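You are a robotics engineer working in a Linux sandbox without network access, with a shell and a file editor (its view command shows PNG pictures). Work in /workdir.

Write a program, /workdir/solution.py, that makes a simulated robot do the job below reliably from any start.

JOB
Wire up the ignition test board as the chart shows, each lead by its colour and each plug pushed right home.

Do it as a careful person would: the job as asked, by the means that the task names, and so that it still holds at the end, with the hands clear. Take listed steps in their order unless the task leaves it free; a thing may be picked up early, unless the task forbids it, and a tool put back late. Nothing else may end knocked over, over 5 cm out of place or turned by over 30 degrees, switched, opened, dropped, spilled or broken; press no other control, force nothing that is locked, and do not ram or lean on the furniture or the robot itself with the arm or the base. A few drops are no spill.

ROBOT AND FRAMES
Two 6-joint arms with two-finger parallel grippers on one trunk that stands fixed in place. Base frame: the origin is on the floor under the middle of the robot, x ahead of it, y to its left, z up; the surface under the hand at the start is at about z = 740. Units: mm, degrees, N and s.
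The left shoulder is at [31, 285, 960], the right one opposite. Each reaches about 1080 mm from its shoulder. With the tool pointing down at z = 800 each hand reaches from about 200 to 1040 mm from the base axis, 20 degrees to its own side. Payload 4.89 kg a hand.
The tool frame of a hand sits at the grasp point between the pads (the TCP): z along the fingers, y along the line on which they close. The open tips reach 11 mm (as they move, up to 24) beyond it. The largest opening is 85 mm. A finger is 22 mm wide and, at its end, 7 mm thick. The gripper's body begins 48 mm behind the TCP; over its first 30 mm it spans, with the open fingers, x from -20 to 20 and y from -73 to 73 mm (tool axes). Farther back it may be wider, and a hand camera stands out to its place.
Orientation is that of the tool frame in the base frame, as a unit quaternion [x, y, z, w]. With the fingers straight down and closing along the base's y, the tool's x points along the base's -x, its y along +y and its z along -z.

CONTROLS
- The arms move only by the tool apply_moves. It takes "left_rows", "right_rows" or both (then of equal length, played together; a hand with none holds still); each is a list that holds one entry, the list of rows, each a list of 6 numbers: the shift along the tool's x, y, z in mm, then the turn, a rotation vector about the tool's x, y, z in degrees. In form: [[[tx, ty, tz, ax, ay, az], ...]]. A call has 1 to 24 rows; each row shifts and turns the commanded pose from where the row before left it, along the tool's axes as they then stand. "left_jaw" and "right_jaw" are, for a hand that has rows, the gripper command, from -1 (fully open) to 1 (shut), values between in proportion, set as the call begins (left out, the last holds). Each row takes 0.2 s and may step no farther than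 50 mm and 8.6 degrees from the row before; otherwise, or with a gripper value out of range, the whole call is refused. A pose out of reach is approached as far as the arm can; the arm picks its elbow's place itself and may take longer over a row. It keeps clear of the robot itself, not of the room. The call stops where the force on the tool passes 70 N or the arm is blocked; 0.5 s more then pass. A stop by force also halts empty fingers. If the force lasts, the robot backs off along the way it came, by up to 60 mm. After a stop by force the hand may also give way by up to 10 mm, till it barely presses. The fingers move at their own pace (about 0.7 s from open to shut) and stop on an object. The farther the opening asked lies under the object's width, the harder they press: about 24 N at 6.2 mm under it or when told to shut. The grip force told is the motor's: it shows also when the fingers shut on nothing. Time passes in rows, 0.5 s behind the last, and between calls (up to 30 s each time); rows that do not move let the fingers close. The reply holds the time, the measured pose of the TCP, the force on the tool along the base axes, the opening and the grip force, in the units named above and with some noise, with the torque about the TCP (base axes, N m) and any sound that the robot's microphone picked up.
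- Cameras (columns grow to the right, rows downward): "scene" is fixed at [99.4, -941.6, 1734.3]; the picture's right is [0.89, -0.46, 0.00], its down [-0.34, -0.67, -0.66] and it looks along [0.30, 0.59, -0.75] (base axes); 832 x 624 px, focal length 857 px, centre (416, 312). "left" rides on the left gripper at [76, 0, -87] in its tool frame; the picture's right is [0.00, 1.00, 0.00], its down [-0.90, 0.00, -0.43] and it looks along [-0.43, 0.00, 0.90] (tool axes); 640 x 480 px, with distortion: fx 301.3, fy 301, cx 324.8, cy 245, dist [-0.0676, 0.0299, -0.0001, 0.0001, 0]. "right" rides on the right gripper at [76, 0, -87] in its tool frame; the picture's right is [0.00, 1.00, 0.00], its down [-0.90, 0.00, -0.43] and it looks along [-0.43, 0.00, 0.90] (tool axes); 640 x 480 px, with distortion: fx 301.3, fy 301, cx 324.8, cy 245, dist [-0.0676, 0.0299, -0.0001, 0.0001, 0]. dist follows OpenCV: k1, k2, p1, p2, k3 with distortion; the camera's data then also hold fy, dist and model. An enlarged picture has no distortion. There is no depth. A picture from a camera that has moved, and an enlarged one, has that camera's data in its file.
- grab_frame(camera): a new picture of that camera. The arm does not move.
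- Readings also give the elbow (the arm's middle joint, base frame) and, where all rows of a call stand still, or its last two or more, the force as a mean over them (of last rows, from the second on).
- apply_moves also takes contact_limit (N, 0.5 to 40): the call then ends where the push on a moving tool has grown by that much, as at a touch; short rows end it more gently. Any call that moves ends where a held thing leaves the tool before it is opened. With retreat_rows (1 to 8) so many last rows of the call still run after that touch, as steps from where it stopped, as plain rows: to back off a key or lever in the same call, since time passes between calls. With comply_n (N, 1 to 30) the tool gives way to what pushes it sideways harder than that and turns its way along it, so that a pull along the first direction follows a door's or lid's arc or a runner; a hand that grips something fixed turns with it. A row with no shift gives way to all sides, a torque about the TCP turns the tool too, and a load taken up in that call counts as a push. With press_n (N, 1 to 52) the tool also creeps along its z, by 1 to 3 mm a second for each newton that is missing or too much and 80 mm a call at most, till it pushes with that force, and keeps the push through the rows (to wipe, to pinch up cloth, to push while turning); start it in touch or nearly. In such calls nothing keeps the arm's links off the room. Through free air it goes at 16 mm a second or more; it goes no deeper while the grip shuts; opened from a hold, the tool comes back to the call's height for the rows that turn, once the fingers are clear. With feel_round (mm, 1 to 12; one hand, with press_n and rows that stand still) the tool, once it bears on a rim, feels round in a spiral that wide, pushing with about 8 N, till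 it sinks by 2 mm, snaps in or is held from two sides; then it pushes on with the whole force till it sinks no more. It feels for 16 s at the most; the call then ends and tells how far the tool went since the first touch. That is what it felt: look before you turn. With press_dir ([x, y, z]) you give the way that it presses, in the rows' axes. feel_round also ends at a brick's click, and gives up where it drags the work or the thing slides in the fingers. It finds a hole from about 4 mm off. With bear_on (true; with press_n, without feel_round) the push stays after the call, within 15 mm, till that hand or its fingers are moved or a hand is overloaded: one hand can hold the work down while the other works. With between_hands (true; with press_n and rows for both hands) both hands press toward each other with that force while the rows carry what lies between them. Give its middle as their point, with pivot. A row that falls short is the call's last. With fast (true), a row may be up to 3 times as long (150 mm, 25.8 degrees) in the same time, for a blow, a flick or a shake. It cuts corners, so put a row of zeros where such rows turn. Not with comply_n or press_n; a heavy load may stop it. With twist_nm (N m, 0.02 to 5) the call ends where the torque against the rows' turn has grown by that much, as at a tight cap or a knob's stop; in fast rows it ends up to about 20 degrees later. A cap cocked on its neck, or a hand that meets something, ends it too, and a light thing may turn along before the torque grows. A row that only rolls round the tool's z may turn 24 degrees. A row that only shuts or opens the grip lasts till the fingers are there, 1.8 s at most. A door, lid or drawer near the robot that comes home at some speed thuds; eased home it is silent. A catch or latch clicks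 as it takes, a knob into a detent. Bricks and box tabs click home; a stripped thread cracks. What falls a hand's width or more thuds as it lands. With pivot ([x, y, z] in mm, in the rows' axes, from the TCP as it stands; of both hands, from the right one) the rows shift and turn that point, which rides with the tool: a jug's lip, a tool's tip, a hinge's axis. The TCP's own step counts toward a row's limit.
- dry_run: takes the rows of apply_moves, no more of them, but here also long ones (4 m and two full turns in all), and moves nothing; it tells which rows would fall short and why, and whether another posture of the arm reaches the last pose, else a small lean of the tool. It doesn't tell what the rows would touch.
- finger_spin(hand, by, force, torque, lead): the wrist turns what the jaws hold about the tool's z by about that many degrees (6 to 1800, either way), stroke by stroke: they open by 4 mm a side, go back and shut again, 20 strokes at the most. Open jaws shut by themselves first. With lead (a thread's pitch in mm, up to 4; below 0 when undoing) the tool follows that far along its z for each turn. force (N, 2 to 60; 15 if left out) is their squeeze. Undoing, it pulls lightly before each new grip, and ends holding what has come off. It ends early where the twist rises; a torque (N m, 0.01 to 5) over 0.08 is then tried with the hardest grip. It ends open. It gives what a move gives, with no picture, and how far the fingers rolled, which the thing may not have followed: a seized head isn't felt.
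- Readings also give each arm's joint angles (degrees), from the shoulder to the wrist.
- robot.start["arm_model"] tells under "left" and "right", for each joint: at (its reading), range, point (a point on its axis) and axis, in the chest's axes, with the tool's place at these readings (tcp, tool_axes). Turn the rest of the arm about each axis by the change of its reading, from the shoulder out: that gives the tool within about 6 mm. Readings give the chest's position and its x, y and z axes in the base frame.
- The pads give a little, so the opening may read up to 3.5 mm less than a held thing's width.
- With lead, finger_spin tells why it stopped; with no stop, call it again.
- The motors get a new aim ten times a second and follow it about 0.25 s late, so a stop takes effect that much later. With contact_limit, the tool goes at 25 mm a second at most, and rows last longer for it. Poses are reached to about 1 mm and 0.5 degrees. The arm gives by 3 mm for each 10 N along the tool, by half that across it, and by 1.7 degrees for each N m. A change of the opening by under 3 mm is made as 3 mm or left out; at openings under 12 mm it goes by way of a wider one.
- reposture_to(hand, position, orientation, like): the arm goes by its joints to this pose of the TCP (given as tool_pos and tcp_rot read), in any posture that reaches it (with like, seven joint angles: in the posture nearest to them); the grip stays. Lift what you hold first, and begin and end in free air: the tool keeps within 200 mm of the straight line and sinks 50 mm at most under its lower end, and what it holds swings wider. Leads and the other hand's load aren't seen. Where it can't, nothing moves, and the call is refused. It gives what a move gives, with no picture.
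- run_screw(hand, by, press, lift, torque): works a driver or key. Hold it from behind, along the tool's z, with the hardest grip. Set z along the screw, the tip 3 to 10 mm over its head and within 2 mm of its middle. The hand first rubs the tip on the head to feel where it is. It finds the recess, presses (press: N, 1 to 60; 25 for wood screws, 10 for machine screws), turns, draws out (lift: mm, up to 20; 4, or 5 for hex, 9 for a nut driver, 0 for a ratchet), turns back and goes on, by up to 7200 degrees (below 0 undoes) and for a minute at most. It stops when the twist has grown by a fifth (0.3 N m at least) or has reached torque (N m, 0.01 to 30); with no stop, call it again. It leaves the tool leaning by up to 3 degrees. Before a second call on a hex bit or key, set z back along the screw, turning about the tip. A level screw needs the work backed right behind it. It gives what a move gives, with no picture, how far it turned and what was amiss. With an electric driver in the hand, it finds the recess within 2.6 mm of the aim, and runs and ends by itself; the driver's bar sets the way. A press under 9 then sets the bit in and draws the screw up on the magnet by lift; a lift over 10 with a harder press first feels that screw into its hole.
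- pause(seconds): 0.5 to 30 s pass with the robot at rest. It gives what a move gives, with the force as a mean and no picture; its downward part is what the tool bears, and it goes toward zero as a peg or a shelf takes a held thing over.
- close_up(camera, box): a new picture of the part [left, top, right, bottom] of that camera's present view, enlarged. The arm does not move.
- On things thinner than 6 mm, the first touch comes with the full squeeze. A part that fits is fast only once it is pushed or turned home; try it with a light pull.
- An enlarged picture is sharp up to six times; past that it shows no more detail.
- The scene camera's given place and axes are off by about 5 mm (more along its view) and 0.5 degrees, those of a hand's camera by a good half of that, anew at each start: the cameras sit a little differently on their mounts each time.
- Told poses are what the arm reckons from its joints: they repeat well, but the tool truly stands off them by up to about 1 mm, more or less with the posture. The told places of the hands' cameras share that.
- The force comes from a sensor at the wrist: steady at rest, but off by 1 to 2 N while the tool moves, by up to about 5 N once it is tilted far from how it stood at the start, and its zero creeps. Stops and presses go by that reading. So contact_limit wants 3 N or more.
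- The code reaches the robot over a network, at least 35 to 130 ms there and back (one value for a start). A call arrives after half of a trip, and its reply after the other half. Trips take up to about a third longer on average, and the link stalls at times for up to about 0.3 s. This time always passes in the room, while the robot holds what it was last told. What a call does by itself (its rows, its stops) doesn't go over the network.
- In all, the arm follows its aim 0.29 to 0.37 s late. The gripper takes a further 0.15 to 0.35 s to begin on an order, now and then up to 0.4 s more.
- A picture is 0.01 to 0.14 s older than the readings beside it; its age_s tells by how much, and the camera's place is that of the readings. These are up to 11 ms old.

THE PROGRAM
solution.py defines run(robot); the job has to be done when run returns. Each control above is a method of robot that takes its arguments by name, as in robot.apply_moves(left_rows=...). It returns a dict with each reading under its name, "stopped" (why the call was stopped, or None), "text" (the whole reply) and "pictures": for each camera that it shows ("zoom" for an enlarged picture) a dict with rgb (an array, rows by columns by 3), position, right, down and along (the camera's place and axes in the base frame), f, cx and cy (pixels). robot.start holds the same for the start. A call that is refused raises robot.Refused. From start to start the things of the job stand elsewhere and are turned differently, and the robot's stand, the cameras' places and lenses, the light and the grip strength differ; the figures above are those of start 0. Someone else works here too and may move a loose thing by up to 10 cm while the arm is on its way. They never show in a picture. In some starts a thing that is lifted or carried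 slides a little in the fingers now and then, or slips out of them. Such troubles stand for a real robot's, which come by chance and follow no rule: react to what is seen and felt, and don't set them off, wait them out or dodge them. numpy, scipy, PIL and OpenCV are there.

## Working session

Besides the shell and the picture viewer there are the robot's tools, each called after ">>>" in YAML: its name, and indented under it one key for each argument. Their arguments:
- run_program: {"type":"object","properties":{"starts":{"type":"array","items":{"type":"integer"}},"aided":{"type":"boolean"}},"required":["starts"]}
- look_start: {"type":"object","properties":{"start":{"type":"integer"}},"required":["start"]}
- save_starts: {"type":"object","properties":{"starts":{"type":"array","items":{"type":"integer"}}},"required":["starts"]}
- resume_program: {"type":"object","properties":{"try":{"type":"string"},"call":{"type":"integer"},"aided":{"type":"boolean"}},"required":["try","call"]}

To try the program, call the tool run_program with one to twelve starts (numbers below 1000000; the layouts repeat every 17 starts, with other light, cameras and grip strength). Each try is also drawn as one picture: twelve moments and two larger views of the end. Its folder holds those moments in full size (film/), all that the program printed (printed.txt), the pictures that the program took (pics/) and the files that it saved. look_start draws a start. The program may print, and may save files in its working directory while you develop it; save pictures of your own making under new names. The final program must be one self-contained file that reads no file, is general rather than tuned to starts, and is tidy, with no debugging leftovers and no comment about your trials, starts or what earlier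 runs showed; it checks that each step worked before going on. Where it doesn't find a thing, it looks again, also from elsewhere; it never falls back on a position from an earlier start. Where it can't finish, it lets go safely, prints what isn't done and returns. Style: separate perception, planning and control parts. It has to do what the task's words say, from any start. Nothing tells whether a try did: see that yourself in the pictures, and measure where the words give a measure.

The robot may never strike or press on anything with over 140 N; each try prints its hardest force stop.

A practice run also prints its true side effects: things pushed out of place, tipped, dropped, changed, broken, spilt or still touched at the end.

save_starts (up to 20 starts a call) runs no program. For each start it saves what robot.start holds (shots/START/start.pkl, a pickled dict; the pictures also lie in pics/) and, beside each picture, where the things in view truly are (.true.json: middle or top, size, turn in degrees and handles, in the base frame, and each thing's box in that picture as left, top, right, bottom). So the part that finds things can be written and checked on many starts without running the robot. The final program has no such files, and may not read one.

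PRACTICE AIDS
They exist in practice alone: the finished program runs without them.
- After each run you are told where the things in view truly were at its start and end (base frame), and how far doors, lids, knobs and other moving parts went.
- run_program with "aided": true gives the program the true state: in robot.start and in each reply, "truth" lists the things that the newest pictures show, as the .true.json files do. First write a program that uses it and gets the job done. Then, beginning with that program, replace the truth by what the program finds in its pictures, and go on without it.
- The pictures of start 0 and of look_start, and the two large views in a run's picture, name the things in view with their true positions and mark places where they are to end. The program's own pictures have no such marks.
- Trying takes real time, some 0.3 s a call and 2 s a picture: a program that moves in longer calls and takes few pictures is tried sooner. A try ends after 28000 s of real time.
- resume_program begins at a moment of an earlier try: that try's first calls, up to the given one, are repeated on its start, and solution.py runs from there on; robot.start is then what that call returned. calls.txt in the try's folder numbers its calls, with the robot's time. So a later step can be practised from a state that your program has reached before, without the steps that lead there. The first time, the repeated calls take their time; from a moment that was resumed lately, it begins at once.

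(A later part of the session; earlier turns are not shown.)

```bash
cd /workdir && ls -la . src dev runs | head -100 && cat src/a_head.py src/b_view.py
```

```text
.:
total 60
drwxr-xr-x  8 agent agent  4096 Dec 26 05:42 .
drwxr-xr-x 22 root  root   4096 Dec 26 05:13 ..
drwxr-xr-x  2 agent agent  4096 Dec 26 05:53 dev
drwxr-xr-x  2 agent agent  4096 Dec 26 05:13 pics
drwxr-xr-x 18 agent agent  4096 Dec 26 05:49 runs
drwxr-xr-x 22 agent agent  4096 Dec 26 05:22 shots
-rw-r--r--  1 agent agent 26609 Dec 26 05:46 solution.py
drwxr-xr-x  2 agent agent  4096 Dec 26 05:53 src
drwxr-xr-x  3 agent agent  4096 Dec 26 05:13 start0

dev:
total 6580
drwxr-xr-x 2 agent agent    4096 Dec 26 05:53 .
drwxr-xr-x 8 agent agent    4096 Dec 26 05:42 ..
-rw-r--r-- 1 agent agent   35981 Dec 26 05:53 _all.py
-rw-r--r-- 1 agent agent    1899 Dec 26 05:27 base0.py
-rw-r--r-- 1 agent agent    1173 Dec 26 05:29 cam.py
-rw-r--r-- 1 agent agent     698 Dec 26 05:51 lib.py
-rw-r--r-- 1 agent agent    1106 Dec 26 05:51 mkdata.py
-rw-r--r-- 1 agent agent 2746963 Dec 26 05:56 s1.png
-rw-r--r-- 1 agent agent 3872001 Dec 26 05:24 s2.png
-rw-r--r-- 1 agent agent     680 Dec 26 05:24 sheet.py
-rw-r--r-- 1 agent agent   24962 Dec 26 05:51 survey.pkl
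-rw-r--r-- 1 agent agent    1437 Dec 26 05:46 survey_main.txt
-rw-r--r-- 1 agent agent    1344 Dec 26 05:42 t_board.py
-rw-r--r-- 1 agent agent    1308 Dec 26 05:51 t_col.py
-rw-r--r-- 1 agent agent    1525 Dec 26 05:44 t_geo.py
-rw-r--r-- 1 agent agent    1159 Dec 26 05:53 t_plug.py

runs:
total 72
drwxr-xr-x 18 agent agent 4096 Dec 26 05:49 .
drwxr-xr-x  8 agent agent 4096 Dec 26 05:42 ..
drwxr-xr-x  3 agent agent 4096 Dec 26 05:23 002_start1
drwxr-xr-x  4 agent agent 4096 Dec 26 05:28 003_start0
drwxr-xr-x  4 agent agent 4096 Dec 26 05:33 004_start0
drwxr-xr-x  4 agent agent 4096 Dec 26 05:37 005_start0
drwxr-xr-x  4 agent agent 4096 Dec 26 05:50 006_start1
drwxr-xr-x  4 agent agent 4096 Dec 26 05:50 006_start11
drwxr-xr-x  4 agent agent 4096 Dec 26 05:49 006_start13
drwxr-xr-x  4 agent agent 4096 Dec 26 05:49 006_start14
drwxr-xr-x  4 agent agent 4096 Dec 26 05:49 006_start15
drwxr-xr-x  4 agent agent 4096 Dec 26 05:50 006_start16
drwxr-xr-x  4 agent agent 4096 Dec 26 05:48 006_start2
drwxr-xr-x  4 agent agent 4096 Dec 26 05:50 006_start3
drwxr-xr-x  4 agent agent 4096 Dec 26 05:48 006_start5
drwxr-xr-x  4 agent agent 4096 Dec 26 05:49 006_start6
drwxr-xr-x  4 agent agent 4096 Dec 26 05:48 006_start8
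drwxr-xr-x  4 agent agent 4096 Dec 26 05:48 006_start9

src:
total 60
drwxr-xr-x 2 agent agent  4096 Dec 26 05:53 .
drwxr-xr-x 8 agent agent  4096 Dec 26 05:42 ..
-rw-r--r-- 1 agent agent  2154 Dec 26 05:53 a_head.py
-rw-r--r-- 1 agent agent  5589 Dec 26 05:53 b_view.py
-rw-r--r-- 1 agent agent  5492 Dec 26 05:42 c_board.py
-rw-r--r-- 1 agent agent  8379 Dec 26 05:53 d_leads.py
-rw-r--r-- 1 agent agent 10082 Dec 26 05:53 e_motion.py
-rw-r--r-- 1 agent agent  4285 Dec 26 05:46 g_control.py
"""Wire up the ignition test board as its chart shows.

Each plug is taken off the bench with a leaning hand, turned upright, lined up over its socket with
both hand cameras and pushed in until it snaps.  Units: mm, degrees, N.
"""
from dataclasses import dataclass, replace

import cv2
import numpy as np
from scipy import ndimage, sparse
from scipy.optimize import least_squares
from scipy.sparse.csgraph import dijkstra
from scipy.spatial.transform import Rotation

# ======================================================================================
# The job and its parts
# ======================================================================================

# The sockets as labelled, with their distance along the row from its left end.
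SOCKETS = {
    "COIL IN": 0.0, "CDI COIL": 85.0, "CDI KEY": 125.0, "CDI PULSE": 165.0, "SWITCH OFF": 240.0,
    "STATOR PULSE": 330.0, "STATOR CHARGE": 370.0, "REGULATOR AC": 460.0, "REGULATOR DC": 500.0,
    "BATTERY PLUS": 605.0,
}
# The rows of the chart.
WIRING = {
    "yellow": ("CDI COIL", "COIL IN"),
    "black": ("CDI KEY", "SWITCH OFF"),
    "blue": ("STATOR PULSE", "CDI PULSE"),
    "green": ("STATOR CHARGE", "REGULATOR AC"),
    "red": ("REGULATOR DC", "BATTERY PLUS"),
}
BENCH_Z = 740.0
SOCKET_Z = BENCH_Z + 44.0
HOLE_R = 2.6

# A plug along its own axis, measured from the middle of the barrel towards the pin.
BARREL_R, BARREL_END, PIN_R, PIN_TIP, CONE_END = 6.0, 12.0, 2.0, 24.0, -22.0
LEAD_LENGTH = 275.0

# The gripper in its tool frame.
PAD_TIP, PAD_HALF_WIDTH = 23.7, 11.0
HANDS = ("left", "right")
UP = np.array([0.0, 0.0, 1.0])


def other(hand):
    return "right" if hand == "left" else "left"


def unit(v):
    v = np.asarray(v, float)
    return v / np.maximum(np.linalg.norm(v, axis=-1, keepdims=True), 1e-9)


def heading(yaw):
    return np.array([np.cos(np.radians(yaw)), np.sin(np.radians(yaw)), 0.0])


def yaw_of(v):
    return float(np.degrees(np.arctan2(v[1], v[0])))


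def wrap(angle):
    return (angle + 180.0) % 360.0 - 180.0


def ramp(x, low, high):
    """0 at low, 1 at high, straight between."""
    return np.clip((x - low) / (high - low), 0.0, 1.0)


# ======================================================================================
# Perception: pictures and cameras
# ======================================================================================

@dataclass
class Mount:
    """What is learnt about one hand camera: its error in its own axes, and its white."""
    shift: np.ndarray
    turn: np.ndarray
    white: np.ndarray


def colour_classes(rgb):
    """Soft masks of the leads' colours and of brass in a white-balanced picture."""
    rgb = cv2.GaussianBlur(rgb.astype(np.float32), (0, 0), 0.7)
    logs = np.log(rgb + 8)
    red, blue = logs[..., 0] - logs[..., 1], logs[..., 2] - logs[..., 1]
    grey = rgb.mean(2)
    light = np.log((grey + 8) / (np.percentile(grey[::4, ::4], 60) + 8))
    golden = ramp(red, -0.15, -0.02) * ramp(red, 0.45, 0.32)
    return {
        "yellow": ramp(-blue, 0.42, 0.8) * golden,
        "brass": ramp(-blue, 0.24, 0.5) * golden,
        "red": ramp(red, 0.33, 0.7) * ramp(blue, -0.42, -0.27),
        "green": ramp(-red, 0.0, 0.38) * ramp(-blue, -0.05, 0.12),
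        "blue": ramp(blue - red, 0.1, 0.6) * ramp(blue, 0.1, 0.28),
        "black": (ramp(blue - red - 0.22 * np.maximum(light, -0.8), -0.19, 0.02) * ramp(light, 0.35, 0.05)
                  * ramp(np.hypot(red, blue - 0.03), 0.36, 0.22)),
    }


class View:
    """One picture with its camera model."""

    def __init__(self, picture, hand, mount):
        self.hand, self.mount = hand, mount
        self.rgb = np.asarray(picture["rgb"], np.float32)
        self.size = np.array(self.rgb.shape[1::-1])
        self.focal = np.array([picture["f"], picture.get("fy", picture["f"])], float)
        self.centre = np.array([picture["cx"], picture["cy"]], float)
        self.k1, self.k2 = np.asarray(picture.get("dist", (0.0, 0.0)), float)[:2]
        self.told_position = np.array(picture["position"], float)
        axes = np.column_stack([picture[k] for k in ("right", "down", "along")])
        self.told_axes = Rotation.from_matrix(axes).as_matrix()
        self.use_mount(mount.shift, mount.turn)
        self.hidden = np.zeros(self.rgb.shape[:2], np.uint8)
        self.maps = {}

    def use_mount(self, shift, turn):
        self.position = self.told_position + self.told_axes @ shift
        self.axes = self.told_axes @ Rotation.from_rotvec(turn, degrees=True).as_matrix()

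    def project(self, points):
        q = (np.asarray(points, float) - self.position) @ self.axes
        n = q[..., :2] / np.maximum(q[..., 2:], 1e-3)
        r2 = np.minimum((n * n).sum(-1, keepdims=True), 4.0)
        return n * (1 + self.k1 * r2 + self.k2 * r2 * r2) * self.focal + self.centre

    def rays(self, pixels):
        bent = (np.asarray(pixels, float) - self.centre) / self.focal
        n = bent
        for _ in range(8):
            r2 = (n * n).sum(-1, keepdims=True)
            n = bent / (1 + self.k1 * r2 + self.k2 * r2 * r2)
        return unit(np.concatenate([n, np.ones_like(n[..., :1])], -1) @ self.axes.T)

    def on_level(self, pixels, z):
        rays = self.rays(pixels)
        return self.position + rays * (z - self.position[2]) / np.minimum(rays[..., 2:], -1e-3)

    def shows(self, pixels, margin=1.0):
        return np.all((pixels >= margin) & (pixels <= self.size - 1 - margin), axis=-1)

    def pixels_per_mm(self, point):
        return self.focal[0] / max((point - self.position) @ self.axes[:, 2], 1.0)

    def hide(self, balls):
        """Disregard what the picture shows where these balls (x, y, z, radius) are."""
        for ball in balls:
            if (ball[:3] - self.position) @ self.axes[:, 2] > 1.5 * ball[3]:
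                middle = tuple(int(round(x)) for x in self.project(ball[:3]))
                cv2.circle(self.hidden, middle, int(ball[3] * self.pixels_per_mm(ball[:3])), 1, -1)
        self.maps = {}

    def likeness(self, colour, blur):
        """For each pixel, how much it looks like that lead, and how much like a brass pin (0 to 1)."""
        blur = round(max(blur, 0.5), 1)
        if not self.maps:
            self.maps["sharp"] = colour_classes(self.rgb / self.mount.white)
        if (colour, blur) not in self.maps:
            sharp = self.maps["sharp"]
            pair = cv2.GaussianBlur(np.dstack([sharp[colour], sharp["brass"]]).astype(np.float32), (0, 0), blur)
            pair[self.hidden > 0] = np.nan
            self.maps[colour, blur] = pair
        return self.maps[colour, blur]

    def sample(self, image, points):
        """The image's values at points in the room, NaN outside the picture."""
        pixels = self.project(points).astype(np.float32)
        flat = pixels.reshape(-1, 2)
        padded = np.resize(flat, (-(-len(flat) // 1024), 1024, 2))
        values = cv2.remap(image, padded, None, cv2.INTER_LINEAR,
                           borderMode=cv2.BORDER_CONSTANT, borderValue=(np.nan,) * 4)
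        return values.reshape((-1,) + image.shape[2:])[:len(flat)].reshape(pixels.shape[:-1] + image.shape[2:])


def level_grid(centre, half_x, half_y, step):
    """Points of a level rectangle round a centre; rows run along x, columns along y."""
    xs, ys = np.arange(-half_x, half_x + step / 2, step), np.arange(-half_y, half_y + step / 2, step)
    gx, gy = np.meshgrid(xs, ys, indexing="ij")
    return np.stack([gx, gy, np.zeros_like(gx)], -1) + centre


def peaks(score, floor, window):
    """Index pairs of the local maxima above a floor, the highest first."""
    found = np.argwhere((score >= ndimage.maximum_filter(score, window)) & (score > floor))
    return found[np.argsort(-score[tuple(found.T)])]
```

```bash
cd /workdir && cat src/c_board.py src/d_leads.py
```

```text
# ======================================================================================
# Perception: the board
# ======================================================================================

@dataclass
class Board:
    """The row of sockets: where the first one is, and the yaw of the way from front to back."""
    origin: np.ndarray
    yaw: float

    @property
    def axes(self):
        """Columns: along the row, from front to back, up."""
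        return np.column_stack([heading(self.yaw - 90), heading(self.yaw), UP])

    def socket(self, name):
        return self.origin + SOCKETS[name] * self.axes[:, 0]

    def local(self, points):
        return (points - self.origin) @ self.axes


def spot_holes(view):
    """Places at socket height that look like a small dark hole in a bright face."""
    grid = level_grid(np.r_[view.position[:2], SOCKET_Z], 380, 450, 1.0)
    grey = np.nan_to_num(view.sample(view.rgb.mean(2), grid))
    smooth = cv2.GaussianBlur(grey, (0, 0), 1.0)
    round_about = [np.roll(smooth, (round(r * np.cos(a)), round(r * np.sin(a))), (0, 1))
                   for r in (6, 8.5) for a in np.arange(12) * np.pi / 6]
    darkest = np.min(round_about, 0)
    score = (darkest - smooth) / (darkest + 15) * (darkest > 0.9 * np.median(grey[grey > 0]))
    return np.array([grid[i, j] for i, j in peaks(score, 0.15, 7)[:40]]).reshape(-1, 3)


def match_board(spots):
    """The board whose sockets best match the spots, or None."""
    offsets = np.array(list(SOCKETS.values()))
    gaps = offsets[None] - offsets[:, None]
    best, best_score = None, 5.0
    for a in spots:
        for b in spots:
            length = np.linalg.norm(b - a)
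            if length < 70 or b[1] >= a[1]:
                continue
            along = (b - a) / length
            for first in np.nonzero(np.abs(gaps - length) < 4 + 0.03 * length)[0]:
                origin = a - offsets[first] * along
                misses = np.linalg.norm(origin + offsets[:, None, None] * along - spots, axis=2).min(1)
                score = np.exp(-(misses / 9) ** 2).sum()
                if score > best_score:
                    best, best_score = Board(origin, yaw_of(along) + 90), score
    return best


def find_hole(view, guess, reach):
    """The pixel of the hole's middle, if a clean hole shows within reach of the guess."""
    step = 0.25
    grid = level_grid(guess, reach + 8, reach + 8, step)
    grey = view.sample(view.rgb.mean(2), grid)
    if np.isnan(grey).mean() > 0.3:
        return None
    grey = np.nan_to_num(grey)
    blur = max(0.6, 0.8 / view.pixels_per_mm(guess))
    smooth = cv2.GaussianBlur(grey, (0, 0), blur / step)
    ring = HOLE_R + 1.6 + 1.5 * blur
    round_about = np.array([np.roll(smooth, (round(ring / step * np.cos(a)), round(ring / step * np.sin(a))), (0, 1))
                            for a in np.arange(16) * np.pi / 8])
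    inside = cv2.GaussianBlur(grey, (0, 0), 1.4 / step)
    score = (round_about.min(0) - inside) / (round_about.max(0) + 15)
    score[np.linalg.norm(grid - guess, axis=2) > reach] = 0
    index = np.unravel_index(np.argmax(score), score.shape)
    if score[index] < 0.1:
        return None
    middle = grid[index]
    for _ in range(3):
        offset = (grid - middle)[..., :2]
        radius = np.linalg.norm(offset, axis=2)
        rim = (radius > ring - 0.6) & (radius < ring + 0.6)
        terms = np.dstack([offset, np.ones_like(radius)])
        face = terms @ np.linalg.lstsq(terms[rim], grey[rim], rcond=None)[0]
        weight = ramp(1 - grey / np.maximum(face, 1), 0.08, 0.3) * (radius < ring - 0.3)
        if weight.sum() * step ** 2 < 6:
            return None
        middle = (grid * weight[..., None]).sum((0, 1)) / weight.sum()
    return view.project(middle)


def calibrate(views, board, mounts, reach):
    """Fit the board's place and the hand cameras' mounts to the holes in the views.

    Returns the board and the number of holes that agree with the fit for each hand."""
    seen = [(view, name, pixel) for view in views for name in SOCKETS
            for pixel in [find_hole(view, board.socket(name), reach)] if pixel is not None]

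    def unpack(x):
        for view in views:
            own = x[4:10] if view.hand == "left" else x[10:16]
            view.use_mount(own[:3], own[3:])
        return Board(x[:3].copy(), x[3])

    def misses(x):
        fitted = unpack(x)
        return np.array([(view.project(fitted.socket(name)) - pixel) / view.pixels_per_mm(fitted.socket(name))
                         for view, name, pixel in seen]).reshape(-1, 2)

    spread = np.tile([4.0, 4.0, 8.0, 0.6, 0.6, 0.6], 2)
    start = np.concatenate([board.origin, [board.yaw]] + [np.r_[mounts[h].shift, mounts[h].turn] for h in HANDS])
    x = least_squares(lambda x: np.r_[misses(x).ravel() / 0.5, x[4:] / spread, (x[2] - SOCKET_Z) / 0.5],
                      start, loss="soft_l1").x
    good = np.linalg.norm(misses(x), axis=1) < 1.5
    board = unpack(x)
    counts = {}
    for hand, own in zip(HANDS, (x[4:10], x[10:16])):
        mounts[hand].shift, mounts[hand].turn = own[:3], own[3:]
        faces = [view.sample(view.rgb, board.socket(name) + 8 * board.axes[:, 0] * [[1], [-1]])
                 for (view, name, _), ok in zip(seen, good) if ok and view.hand == hand]
        counts[hand] = len(faces)
        if faces:
            faces = np.concatenate(faces)
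            mounts[hand].white = np.nanmedian(faces / faces[:, 1:2], axis=0)
    return board, counts


# ======================================================================================
# Perception: plugs and wires
# ======================================================================================

@dataclass(frozen=True)
class Plug:
    """The middle of a plug's barrel and the way its pin points."""
    colour: str
    centre: np.ndarray
    axis: np.ndarray
    score: float = 1.0

    def point(self, along):
        return self.centre + along * self.axis


# A plug's outline.  Each row: place along the axis, place across it, the radius of the rim it lies on
# (0 on a side), the outward direction along and across, the class (0 lead, 1 brass) and a weight.
OUTLINE = np.array([(along, side * across, rim, out_along, side * out_across, kind, weight) for side in (-1, 1)
                    for along, across, rim, out_along, out_across, kind, weight in
                    [(t, BARREL_R, 0, 0, 1, 0, 1.0) for t in (-10, -6, -2, 2, 6, 10)]
                    + [(BARREL_END, w, BARREL_R, 1, 0, 0, 1.2) for w in (3.4, 4.6)]
                    + [(-BARREL_END, 5.0, BARREL_R, -1, 0, 0, 0.7), (-16, 3.4, 0, 0, 1, 0, 0.6), (-20, 2.6, 0, 0, 1, 0, 0.6)]
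                    + [(t, PIN_R, 0, 0, 1, 1, 1.2) for t in (15.5, 18, 20, 22)]
                    + [(PIN_TIP, 0.5, 0, 1, 0, 1, 0.8)]])
# Points on the axis.  Each row: place along it, the class, and the weight for or against that class.
SPINE = np.array([(-8, 0, 1), (0, 0, 1), (8, 0, 1), (-17, 0, 1), (-25, 0, 0.7), (18, 1, 1), (21.5, 1, 1),
                  (21, 0, -1), (28, 0, -1), (31, 0, -1)], float)


def plug_scores(views, colour, centres, axes, width):
    """How well each plug pose fits the views, about 0.5 at best; width is the edge's softness in mm."""
    total, weights = 0.0, 0.0
    along, across, rim, out_along, out_across, kind, weight = OUTLINE.T
    spine_weight = SPINE[:, 2] * (1 - 0.7 * ((colour == "yellow") & (SPINE[:, 0] == 21))) * 0.4 * width
    for view in views:
        likeness = view.likeness(colour, 0.6 * width * view.pixels_per_mm(centres[0]))
        sight = unit(centres - view.position)
        side = unit(np.cross(axes, sight))
        away, onward = np.cross(side, axes), np.cross(sight, side)
        bulge = -np.sign((sight * axes).sum(1))[:, None] * out_along * np.sqrt(np.maximum(rim ** 2 - across ** 2, 0))
        edge = (centres[:, None] + along[:, None] * axes[:, None] + across[:, None] * side[:, None]
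                + bulge[..., None] * away[:, None])
        outward = width * (out_along[:, None] * onward[:, None] + out_across[:, None] * side[:, None])
        contrast = view.sample(likeness, edge - outward) - view.sample(likeness, edge + outward)
        spine = view.sample(likeness, centres[:, None] + SPINE[:, :1] * axes[:, None])
        values = np.hstack([contrast[:, np.arange(len(kind)), kind.astype(int)],
                            spine[:, np.arange(len(SPINE)), SPINE[:, 1].astype(int)]])
        signed = np.r_[weight, spine_weight]
        total = total + np.nan_to_num(values) @ signed
        weights = weights + np.isfinite(values) @ np.abs(signed)
    return total / np.maximum(weights, 0.7 * weight.sum())


def refine_plug(views, plug, stages, prior, rng):
    """Search round a plug pose; each stage gives the edge width, and the spread in place and direction."""
    centre, axis = plug.centre, plug.axis
    for width, reach, swing in stages:
        mean, spread = np.r_[centre, axis], np.diag([reach ** 2] * 3 + [np.radians(swing) ** 2] * 3)
        for _ in range(6):
            trials = rng.multivariate_normal(mean, spread, 240)
            trials[0] = mean
            trials[:, 3:] = unit(trials[:, 3:])
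            merit = plug_scores(views, plug.colour, trials[:, :3], trials[:, 3:], width) - prior(trials[:, :3], trials[:, 3:])
            best = trials[np.argsort(-merit)[:24]]
            spread = (best - mean).T @ (best - mean) / len(best) + 1e-8 * np.eye(6)
            mean = best.mean(0)
        centre, axis = mean[:3], unit(mean[3:])
    return Plug(plug.colour, centre, axis, float(plug_scores(views, plug.colour, centre[None], axis[None], 1.2)[0]))


def lowest_point(centres, axes):
    rim = centres[..., 2] - BARREL_END * np.abs(axes[..., 2]) - BARREL_R * np.sqrt(1 - np.minimum(axes[..., 2] ** 2, 1))
    return np.minimum(rim, centres[..., 2] + (PIN_TIP - 1.5) * axes[..., 2] - 1.5)


def resting_prior(centres, axes):
    """A loose plug is never under the bench top, and mostly lies flat on it."""
    above = lowest_point(centres, axes) - BENCH_Z
    return 0.03 * np.maximum(-above, 0) + 0.05 * np.tanh(np.maximum(above, 0) / 8) + 0.04 * np.tanh(np.abs(axes[:, 2]) / 0.4)


def find_plugs(views, colour, room, near=None, reach=0.0):
    """The loose plugs of a colour in the views, the surest first; if asked, only those near a place."""
    rng = np.random.default_rng(0)
    directions = np.array([np.cos(tilt) * heading(yaw) - np.sin(tilt) * UP
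                           for tilt in np.radians([0, 25, 55]) for yaw in range(0, 360, 15)])
    heights = BENCH_Z + np.array([6, 12, 19, 27, 36, 45, 54, 66, 80] if len(views) > 1 else [6])
    seeds = []
    for view in views:
        scale = view.pixels_per_mm(view.on_level(view.size * [0.5, 0.35], BENCH_Z))
        blob = np.nan_to_num(view.likeness(colour, 3 * scale)[..., 0] - view.likeness(colour, 10 * scale)[..., 0])
        pixels = peaks(blob, 0.2, int(12 * scale) | 1)[:, ::-1]
        places = view.on_level(pixels, heights[0])
        wanted = np.linalg.norm(places - view.position, axis=1) < 600
        if near is not None:
            wanted &= np.linalg.norm(np.cross(view.rays(pixels), near - view.position), axis=1) < reach
        for pixel in pixels[wanted][:14]:
            centres = np.repeat([view.on_level(pixel, z) for z in heights], len(directions), 0)
            axes = np.tile(directions, (len(heights), 1))
            merit = plug_scores(views, colour, centres, axes, 2.4) - 0.5 * resting_prior(centres, axes)
            merit[~room.may_hold_loose_plug(centres)] = -1
            best = np.argmax(merit)
            seeds.append(Plug(colour, centres[best], axes[best], merit[best]))
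    plugs = []
    for seed in sorted(seeds, key=lambda p: -p.score)[:8]:
        if seed.score > 0.15 and all(np.linalg.norm(seed.centre - p.centre) > 14 for p in plugs):
            tries = [refine_plug(views, replace(seed, axis=seed.axis * [way, way, 1]), [(2.2, 3.0, 10), (1.2, 1.2, 5)],
                                 resting_prior, rng) for way in (1, -1)]
            plug = max(tries, key=lambda p: p.score)
            if (plug.score > PLUG_FOUND and room.may_hold_loose_plug(plug.centre[None])[0]
                    and all(np.linalg.norm(plug.centre - p.centre) > 14 for p in plugs)):
                plugs.append(plug)
    return sorted(plugs, key=lambda p: -p.score)


PLUG_FOUND = 0.2


def mean_likeness(views, colour, points):
    values = np.array([view.sample(view.likeness(colour, 0.5), points)[..., 0] for view in views])
    return np.nan_to_num(values).sum(0) / np.maximum(np.isfinite(values).sum(0), 1)


def trace_wire(views, first, second):
    """Points along the wire of a lead that lies on the bench, from the first plug to the second."""
    ends = np.array([first.point(CONE_END), second.point(CONE_END)])
    half = np.abs(ends[0] - ends[1])[:2] / 2 + 90
    grid = level_grid(np.r_[ends.mean(0)[:2], BENCH_Z + 2], *half, 1.5)
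    cost = 1 / (0.06 + mean_likeness(views, first.colour, grid)).ravel()
    number = np.arange(cost.size).reshape(grid.shape[:2])
    links = [(number[:-1], number[1:], 1.0), (number[:, :-1], number[:, 1:], 1.0),
             (number[:-1, :-1], number[1:, 1:], 1.41), (number[1:, :-1], number[:-1, 1:], 1.41)]
    tails, heads = (np.concatenate([link[i].ravel() for link in links]) for i in (0, 1))
    lengths = np.concatenate([np.full(link[0].size, link[2]) for link in links])
    graph = sparse.coo_matrix((lengths * (cost[tails] + cost[heads]), (tails, heads)), (cost.size,) * 2)
    points = grid.reshape(-1, 3)
    start, goal = (int(np.argmin(np.linalg.norm(points - end, axis=1))) for end in ends)
    before = dijkstra(graph, directed=False, indices=goal, return_predecessors=True)[1]
    path = [start]
    while path[-1] != goal:
        path.append(before[path[-1]])
    return ndimage.gaussian_filter1d(points[path], 2, axis=0, mode="nearest")
```

```bash
cd /workdir && cat src/e_motion.py src/g_control.py dev/survey_main.txt dev/lib.py dev/t_plug.py dev/base0.py dev/sheet.py
```

```text
# ======================================================================================
# Planning: poses, arms and clearance
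# ======================================================================================

CAMERA_PLACE = np.array([76.0, 0.0, -87.0])
CAMERA_CLEAR_VIEW = unit([-0.21, 0.0, 0.98])   # the middle of what the fingers leave free


@dataclass(frozen=True)
class Pose:
    """A tool pose with a level closing line.

    At yaw 0 the camera is on the robot's side; a positive pitch swings the fingers forward."""
    position: np.ndarray
    yaw: float = 0.0
    pitch: float = 0.0

    @property
    def axes(self):
        forward, sin, cos = heading(self.yaw), np.sin(np.radians(self.pitch)), np.cos(np.radians(self.pitch))
        return np.column_stack([-cos * forward - sin * UP, heading(self.yaw + 90), sin * forward - cos * UP])

    def moved(self, shift):
        return replace(self, position=self.position + shift)

    def at_height(self, z):
        return replace(self, position=np.r_[self.position[:2], z])


def pose_with(tool_point, place, yaw, pitch):
    """The pose that puts a point given in the tool frame at a place in the room."""
    return Pose(place - Pose(place, yaw, pitch).axes @ tool_point, yaw, pitch)


def pose_looking_at(target, distance, yaw, pitch):
    return pose_with(CAMERA_PLACE + distance * CAMERA_CLEAR_VIEW, target, yaw, pitch)


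def interpolate(start, waypoints, step, turn):
    """Evenly spaced poses from start through the waypoints."""
    poses = []
    for goal in waypoints:
        shift, yaw, pitch = goal.position - start.position, goal.yaw - start.yaw, goal.pitch - start.pitch
        count = int(np.ceil(max(np.linalg.norm(shift) / step, np.hypot(yaw, pitch) / turn, 1)))
        poses += [Pose(start.position + t * shift, start.yaw + t * yaw, start.pitch + t * pitch)
                  for t in np.arange(1, count + 1) / count]
        start = goal
    return poses


class ArmModel:
    """Forward and inverse kinematics from the robot's own description of an arm."""

    def __init__(self, model, chest):
        self.moving = [i for i, axis in enumerate(model["axis"]) if np.any(axis)]
        self.rest = np.array(model["at"])[self.moving]
        self.limits = np.array(model["range"])[self.moving]
        self.points = np.array(model["point"])[self.moving] + chest
        self.joint_axes = unit(np.array(model["axis"])[self.moving])
        self.tcp, self.tool = np.array(model["tcp"]) + chest, np.array(model["tool_axes"]).T

    def forward(self, joints):
        """The TCP, the tool's axes, and a point and the direction of each joint's axis."""
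        turns = Rotation.from_rotvec(self.joint_axes * (joints - self.rest)[:, None], degrees=True).as_matrix()
        rotation, shift, points, axes = np.eye(3), np.zeros(3), [], []
        for point, axis, turn in zip(self.points, self.joint_axes, turns):
            points.append(rotation @ point + shift)
            axes.append(rotation @ axis)
            rotation = rotation @ turn
            shift = points[-1] - rotation @ point
        return rotation @ self.tcp + shift, rotation @ self.tool, np.array(points), np.array(axes)

    def inverse(self, pose, joints):
        """Joint angles close to the given ones that reach the pose well within their range, or None."""
        start, goal_axes = joints, pose.axes
        for _ in range(8):
            tcp, tool, points, axes = self.forward(joints)
            error = np.r_[(pose.position - tcp) / 300, 0.5 * np.cross(tool.T, goal_axes.T).sum(0)]
            if np.linalg.norm(error) < 5e-3:
                within = np.all((joints > self.limits[:, 0] + 3) & (joints < self.limits[:, 1] - 3))
                smooth = np.abs(joints - start).max() < 30 and joints[2] > 20 and abs(joints[4]) % 180 > 12
                return joints if within and smooth and abs(joints[4]) < 168 else None
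            jacobian = np.vstack([np.cross(axes, tcp - points).T / 300, axes.T])
            joints = joints + np.degrees(np.linalg.solve(jacobian.T @ jacobian + 1e-4 * np.eye(6), jacobian.T @ error))
        return None

    def balls(self, joints):
        """Balls (x, y, z, radius) that cover the forearm and the wrist."""
        tcp, tool, points, _ = self.forward(joints)
        forearm = [np.r_[p, 60] for p in np.linspace(points[2], points[3], 6)]
        return np.array(forearm + [np.r_[points[4], 62], np.r_[tcp - 242 * tool[:, 2], 60]])


def finger_balls(opening):
    """Balls that cover the two fingers and their links, in the tool frame."""
    inner = opening / 2
    tip = PAD_TIP - 13 * (opening / 85) ** 2.2
    one = [(x, inner + 4, tip - 4, 4) for x in (-7, 0, 7)]
    one += [(x, inner + 7, tip - back, 7) for x in (-4.5, 4.5) for back in (12, 21, 30)]
    one += [(x, inner + out, tip - back, 9) for x in (-5, 5) for out, back in ((17, 35), (24, 40), (33, 49))]
    one += [(0, 0.5 * inner + 42, -44, 11), (0, 0.2 * inner + 54, -66, 12)]
    one += [(x, 0.5 * inner + 18, -38, 12) for x in (-8, 8)]
    one = np.array(one, float)
    return np.vstack([one, one * [1, -1, 1, 1]])


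HAND_BALLS = np.array([(0, -22, -66, 24), (0, 22, -66, 24), (0, 0, -105, 40), (0, 0, -145, 44), (0, 0, -190, 46),
                       (45, 0, -112, 20), (80, 0, -100, 27)], float)


def placed(balls, pose):
    return np.column_stack([balls[:, :3] @ pose.axes.T + pose.position, balls[:, 3]])


# The board's plate, its socket blocks and its parts: from and to along the row, front to back, and top.
BOARD_BOXES = np.array([
    (-58, 678, -36, 104, -31), (-20, 20, -27, 13, 0), (65, 185, -27, 13, 0), (220, 260, -27, 13, 0),
    (310, 390, -27, 13, 0), (440, 520, -27, 13, 0), (585, 625, -27, 13, 0),
    (-36, 36, 18, 80, 0), (80, 170, 13, 74, -4), (222, 258, 18, 56, 8), (310, 390, 13, 92, -6),
    (450, 510, 13, 72, -2), (558, 652, 15, 72, 30)], float)
CHART_FOOT, CHART_LEAN = 100.0, np.radians(25)   # nothing is moved behind this slope


class Room:
    """What the arms must keep clear of."""

    def __init__(self):
        self.board = None
        self.plugged = {}   # socket name: colour

    def may_hold_loose_plug(self, points):
        """Whether each point is on or before the board, outside its parts and no plugged socket."""
        u, v, _ = self.board.local(points).T
        free = self.clearance(np.column_stack([points, np.zeros(len(points))])) > 1
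        return free & (u > -330) & (u < 930) & (v > -420) & (points[:, 2] < BENCH_Z + 110)

    def clearance(self, balls):
        """The gap from each ball to the board, its plugs and the chart."""
        if self.board is None:
            return balls[:, 2] - balls[:, 3] - (BENCH_Z + 150)
        u, v, z = self.board.local(balls[:, :3]).T
        boxes = np.vstack([BOARD_BOXES] + [(SOCKETS[s] - 6, SOCKETS[s] + 6, -6, 6, 45) for s in self.plugged]).T[..., None]
        outside = np.array([np.maximum(boxes[0] - u, u - boxes[1]), np.maximum(boxes[2] - v, v - boxes[3]), z - boxes[4]])
        to_boxes = np.linalg.norm(np.maximum(outside, 0), axis=0) + np.minimum(outside.max(0), 0)
        to_chart = (CHART_FOOT - v) * np.cos(CHART_LEAN) + (balls[:, 2] - BENCH_Z) * np.sin(CHART_LEAN)
        return np.minimum(to_boxes.min(0), to_chart) - balls[:, 3]


def gap_between(balls, others):
    return (np.linalg.norm(balls[:, None, :3] - others[:, :3], axis=2) - balls[:, 3:] - others[:, 3]).min()


@dataclass(frozen=True)
class ArmState:
    pose: Pose
    joints: np.ndarray
    opening: float


class Planner:
    """Finds ways for one arm that keep it clear of the room and of the other arm."""
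    TRAVEL_Z = BENCH_Z + 250

    def __init__(self, models, room):
        self.models, self.room = models, room

    def body(self, hand, state):
        return np.vstack([self.models[hand].balls(state.joints), placed(HAND_BALLS, state.pose),
                          placed(finger_balls(state.opening), state.pose)])

    def hand_gap(self, pose, opening):
        """The hand's least gap to the board, the chart and (but for the fingers) the bench."""
        hand, fingers = placed(HAND_BALLS, pose), placed(finger_balls(opening), pose)
        return min(self.room.clearance(hand).min() - 5, (hand[:, 2] - hand[:, 3]).min() - BENCH_Z - 5,
                   self.room.clearance(fingers).min())

    def follow(self, hand, state, waypoints, obstacle=None, margin=0.0):
        """The arm's state at the end of the waypoints, or None if the way isn't open."""
        model, joints = self.models[hand], state.joints
        for pose in interpolate(state.pose, waypoints, 30, 12):
            joints = model.inverse(pose, joints)
            if joints is None or self.hand_gap(pose, state.opening) < margin:
                return None
            arm = model.balls(joints)
            if min(self.room.clearance(arm).min(), (arm[:, 2] - arm[:, 3]).min() - BENCH_Z) < 8:
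                return None
            if obstacle is not None and gap_between(self.body(hand, ArmState(pose, joints, state.opening)), obstacle) < 15:
                return None
        return ArmState(waypoints[-1], joints, state.opening)

    def route(self, hand, state, goal, obstacle=None, height=TRAVEL_Z):
        """Waypoints to the goal, travelling no lower than height, and the state there; or None."""
        start = state.pose
        nearest = start.yaw + wrap(goal.yaw - start.yaw)
        for yaw in (nearest, nearest - 360 * np.sign(nearest)):
            if abs(yaw) > 270:
                continue
            end = replace(goal, yaw=yaw)
            for z, by_middle in ((height, False), (height + 70, False), (height + 30, True)):
                way = [start.at_height(max(start.position[2], z)), end.at_height(max(end.position[2], z)), end]
                if by_middle:
                    middle = (way[0].position + way[1].position) / 2
                    way.insert(1, Pose(np.r_[400, middle[1:]], (start.yaw + yaw) / 2, 0))
                reached = self.follow(hand, state, way, obstacle)
                if reached is not None:
                    return way, reached
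        return None


# ======================================================================================
# Control: moving and looking
# ======================================================================================

class Hand:
    """Moves one hand and takes its pictures.  All hands share the robot's newest readings."""

    def __init__(self, robot, name, readings, model):
        self.robot, self.name, self.readings, self.model = robot, name, readings, model
        self.mount = Mount(np.zeros(3), np.zeros(3), np.ones(3))
        self.pose = Pose(self.position)
        self.asked_opening = self.opening
        self.sounds = ""
        self.resync()
        first = robot.start["pictures"][name]
        self.lens = View(first, name, self.mount)
        self.lens_place = (self.lens.told_position - self.position) @ self.axes
        self.lens_axes = self.axes.T @ self.lens.told_axes

    def read(self, what):
        return np.array(self.readings[f"{self.name}_{what}"], float)

    position = property(lambda self: self.read("tool_pos"))
    axes = property(lambda self: Rotation.from_quat(self.read("tcp_rot")).as_matrix())
    force = property(lambda self: self.read("ft_force"))
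    opening = property(lambda self: float(self.read("opening")))
    state = property(lambda self: ArmState(self.pose, self.read("joint angles")[self.model.moving], self.opening))

    def resync(self):
        """Take the measured pose as the commanded one, as the robot does after a stop."""
        self.commanded = self.position, self.axes
        side, along = self.axes[:, 1], self.axes[:, 2]
        yaw = self.pose.yaw + wrap(yaw_of(side) - 90 - self.pose.yaw)
        self.pose = Pose(self.position, yaw, float(np.degrees(np.arctan2(along @ heading(yaw), -along[2]))))

    def call(self, control, **arguments):
        reply = getattr(self.robot, control)(**arguments)
        self.readings.update({k: v for k, v in reply.items() if k.startswith(HANDS)})
        self.sounds += " ".join(line for line in reply["text"].splitlines() if line.startswith("heard"))
        return reply

    def move(self, waypoints, step=45.0, turn=8.0, opening=None, **options):
        """Go through the waypoints.  Returns why the robot stopped short, or None."""
        poses = interpolate(self.pose, waypoints, step, turn)
        if opening is not None:
            self.asked_opening = opening
            options[f"{self.name}_jaw"] = float(np.clip(1 - 2 * opening / 85, -1, 1))
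        while poses:
            rows = []
            while poses and len(rows) < 24:
                position, axes = self.commanded
                shift = (poses[0].position - position) @ axes
                spin = Rotation.from_matrix(axes.T @ poses[0].axes).as_rotvec(degrees=True)
                share = min(1.0, 49 / max(np.linalg.norm(shift), 1), 8.5 / max(np.linalg.norm(spin), 1))
                rows.append([float(x) for x in share * np.r_[shift, spin]])
                self.commanded = (position + share * axes @ shift,
                                  axes @ Rotation.from_rotvec(share * spin, degrees=True).as_matrix())
                if share == 1.0:
                    self.pose = poses.pop(0)
            reply = self.call("apply_moves", **{f"{self.name}_rows": [rows]}, **options)
            if reply["stopped"]:
                self.resync()
                return reply["stopped"]
        return None

    def grip(self, opening):
        return self.move([self.pose], opening=opening)

    def look(self):
        return View(self.call("grab_frame", camera=self.name)["pictures"][self.name], self.name, self.mount)

    def look_closely(self, target, radius):
        """An enlarged picture of what lies within radius of the target."""
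        lens = self.lens
        lens.told_position, lens.told_axes = self.position + self.axes @ self.lens_place, self.axes @ self.lens_axes
        lens.use_mount(self.mount.shift, self.mount.turn)
        half = np.clip(radius * lens.pixels_per_mm(target), 40, 220) * np.array([4 / 3, 1])
        middle = np.clip(lens.project(target), half, lens.size - half)
        box = [int(round(x)) for x in np.r_[middle - half, middle + half]]
        return View(self.call("close_up", camera=self.name, box=box)["pictures"]["zoom"], self.name, self.mount)


def run(robot):
    readings=dict(robot.start); room=Room()
    models={h:ArmModel(robot.start['arm_model'][h],np.array(robot.start['chest position'])) for h in HANDS}
    hands={h:Hand(robot,h,readings,models[h]) for h in HANDS}; pl=Planner(models,room)
    mounts={h:hands[h].mount for h in HANDS}
    views=[View(robot.start['pictures'][h],h,mounts[h]) for h in HANDS]
    def go(h,goal,height=900):
        r=pl.route(h,hands[h].state,goal,pl.body(other(h),hands[other(h)].state),height)
        if r is None: print('no route',h,goal); return False
        s=hands[h].move(r[0]); print(h,s,(hands[h].position-goal.position).round(1),(hands[h].state.joints-r[1].joints).round(1)); return True
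    for h,s in zip(HANDS,(1,-1)):
        go(h,Pose(np.array([480,s*220,1030.]))); views.append(hands[h].look())
    b=match_board(np.concatenate([spot_holes(v) for v in views[2:]])); print(b)
    room.board=b
    at=lambda u,v,z: b.origin+b.axes@[u,v,z]
    go('right',Pose(np.array([380,-520,1030.])))
    for h,s,u in (('left',1,130),('right',-1,480)):
        for goal in (pose_looking_at(at(u,-30,0),190,0,25),pose_looking_at(at(u+s*70,-110,-40),270,s*80,-35),pose_looking_at(at(u-s*110,-110,-40),270,-s*80,-35),pose_looking_at(at(u,-115,-40),320,0,-12)):
            if go(h,goal): views.append(hands[h].look())
        go(h,Pose(np.array([380,s*520,1030.])))
    for r in (12,4): b,c=calibrate(views,b,mounts,r)
    print(b,c,mounts)
import glob,os,json,pickle,sys,time
src=''.join(open(f).read() for f in sorted(glob.glob('/workdir/src/*.py')))
open('/workdir/dev/_all.py','w').write(src)
exec(compile(src,'/workdir/dev/_all.py','exec'))
from cam import load
from sheet import sheet
def mounts0(): return {h:Mount(np.zeros(3),np.zeros(3),np.ones(3)) for h in HANDS}
np.set_printoptions(precision=2,suppress=True,linewidth=200)
def getdata(i):
    d=pickle.load(open('/workdir/dev/survey.pkl','rb'))[i]; M={h:Mount(*d['M'][h]) for h in HANDS}
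    V=[View(load(f),'left' if 'left' in f else 'right',M['left' if 'left' in f else 'right']) for f in d['files']]
    return V,Board(*d['b']),d['plugs']
IDS=[1,2,3,5,6,8,9,11,13,14,15,16]
from lib import *
tops=[]
for i in IDS:
    V,b,plugs=getdata(i); room=Room(); room.board=b; t=time.time(); line=''
    for v in V:
        ax=v.told_axes@np.array([[0,1,0],[-.903,0,-.43],[-.43,0,.903]]); p=v.told_position-ax@CAMERA_PLACE
        B=finger_balls(85); v.hide(np.c_[B[:,:3]@ax.T+p,B[:,3]+3])
    g=level_grid(b.origin+b.axes@[300,-140,-42],140,500,1)
    im=np.nan_to_num(np.where(g[...,1:2]>b.origin[1]-300,V[7].sample(V[7].rgb,g),V[11].sample(V[11].rgb,g))).astype(np.uint8)[...,::-1].copy()
    for col in WIRING:
        vs=V[5:8]+V[9:12]
        F=find_plugs(vs,col,room)
        for p in F:
            e=min([(np.linalg.norm(p.centre-c),c,a) for k,c,a in plugs if k==col],key=lambda t:t[0])
            d=p.centre-e[1]
            line+=f' {col[:3]} {p.score:.2f}'+(f'({d@e[2]:.1f},{d[2]:.1f},{np.degrees(np.arccos(min(1,p.axis@e[2]))):.0f})' if e[0]<8 else f' FALSE{p.centre.round()}')
        if len(F)>=2:
            w=trace_wire(vs,F[0],F[1]); cv2.polylines(im,[(w-g[0,0])[:,1::-1].round().astype(np.int32)+[0,4]],False,(255,255,255),1)
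    print(i,round(time.time()-t,1),line); tops.append(im[::-1,::-1])
sheet(tops,'s1.png',2,900)
import numpy as np, cv2, pickle, time
from scipy.spatial.transform import Rotation as Rot
def unit(v):
    v=np.asarray(v,float); return v/np.linalg.norm(v)
class R0:
    def __init__(s,robot):
        s.r=robot; s.last=robot.start; s.cmd={h:s.pose(h) for h in('left','right')}; s.n=0
    def pose(s,h):
        return np.array(s.last[h+'_tool_pos'],float),Rot.from_quat(s.last[h+'_tcp_rot']).as_matrix()
    def rows(s,h,p,R,step=45,ang=8):
        p0,R0_=s.cmd[h]
        rv=Rot.from_matrix(R0_.T@R).as_rotvec()
        n=int(max(1,np.ceil(np.linalg.norm(p-p0)/step),np.ceil(np.degrees(np.linalg.norm(rv))/ang)))
        out=[]
        for i in range(n):
            Ri=R0_@Rot.from_rotvec(rv*i/n).as_matrix()
            out.append(list(map(float,np.r_[Ri.T@(p-p0)/n,np.degrees(rv)/n])))
        return out
    def go(s,h,p,R=None,jaw=None,step=45,ang=8,**kw):
        p=np.array(p,float); R=s.cmd[h][1] if R is None else R
        rows=s.rows(h,p,R,step,ang)
        for i in range(0,len(rows),24):
            a={h+'_rows':[rows[i:i+24]]}
            if jaw is not None:a[h+'_jaw']=jaw
            t=time.time()
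            s.last=s.r.apply_moves(**a,**kw)
        s.cmd[h]=(p,R)
        pp,RR=s.pose(h)
        print(h,'t',s.last['time_s'],'pos',pp,'err',np.round(pp-p,1),round(np.degrees(Rot.from_matrix(RR.T@R).magnitude()),2),'F',s.last[h+'_ft_force'],'open',s.last[h+'_opening'],s.last[h+'_grip_force'],'stop',s.last['stopped'],list(s.last.get('pictures',{})),s.last[h+'_joint angles'])
        if s.last['stopped']: s.cmd[h]=(pp,RR)
        return s.last
    def pic(s,c,box=None):
        r=s.r.grab_frame(camera=c) if box is None else s.r.close_up(camera=c,box=box)
        return r
DOWN=np.array([[-1,0,0],[0,1,0],[0,0,-1.]])
def tool(d,a):
    d=unit(d);Z=np.array([0,0,1.]);a=np.radians(a)
    z=np.sin(a)*d-np.cos(a)*Z; x=np.cos(a)*d+np.sin(a)*Z
    return np.c_[x,np.cross(z,x),z]
import cv2, numpy as np, sys
def sheet(paths,out,cols,w):
    ims=[]
    for p in paths:
        im=cv2.imread(p) if isinstance(p,str) else p
        im=cv2.resize(im,(w,int(im.shape[0]*w/im.shape[1])),interpolation=cv2.INTER_AREA)
        if isinstance(p,str): cv2.putText(im,p[-34:],(3,12),0,0.4,(0,255,255),1)
        ims.append(im)
    h=max(i.shape[0] for i in ims)
    ims=[np.pad(i,((0,h-i.shape[0]),(0,0),(0,0))) for i in ims]
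    while len(ims)%cols: ims.append(np.zeros_like(ims[0]))
    cv2.imwrite(out,np.vstack([np.hstack(ims[i:i+cols]) for i in range(0,len(ims),cols)]))
if __name__=='__main__':
    sheet(sys.argv[4:],sys.argv[1],int(sys.argv[2]),int(sys.argv[3]))
```

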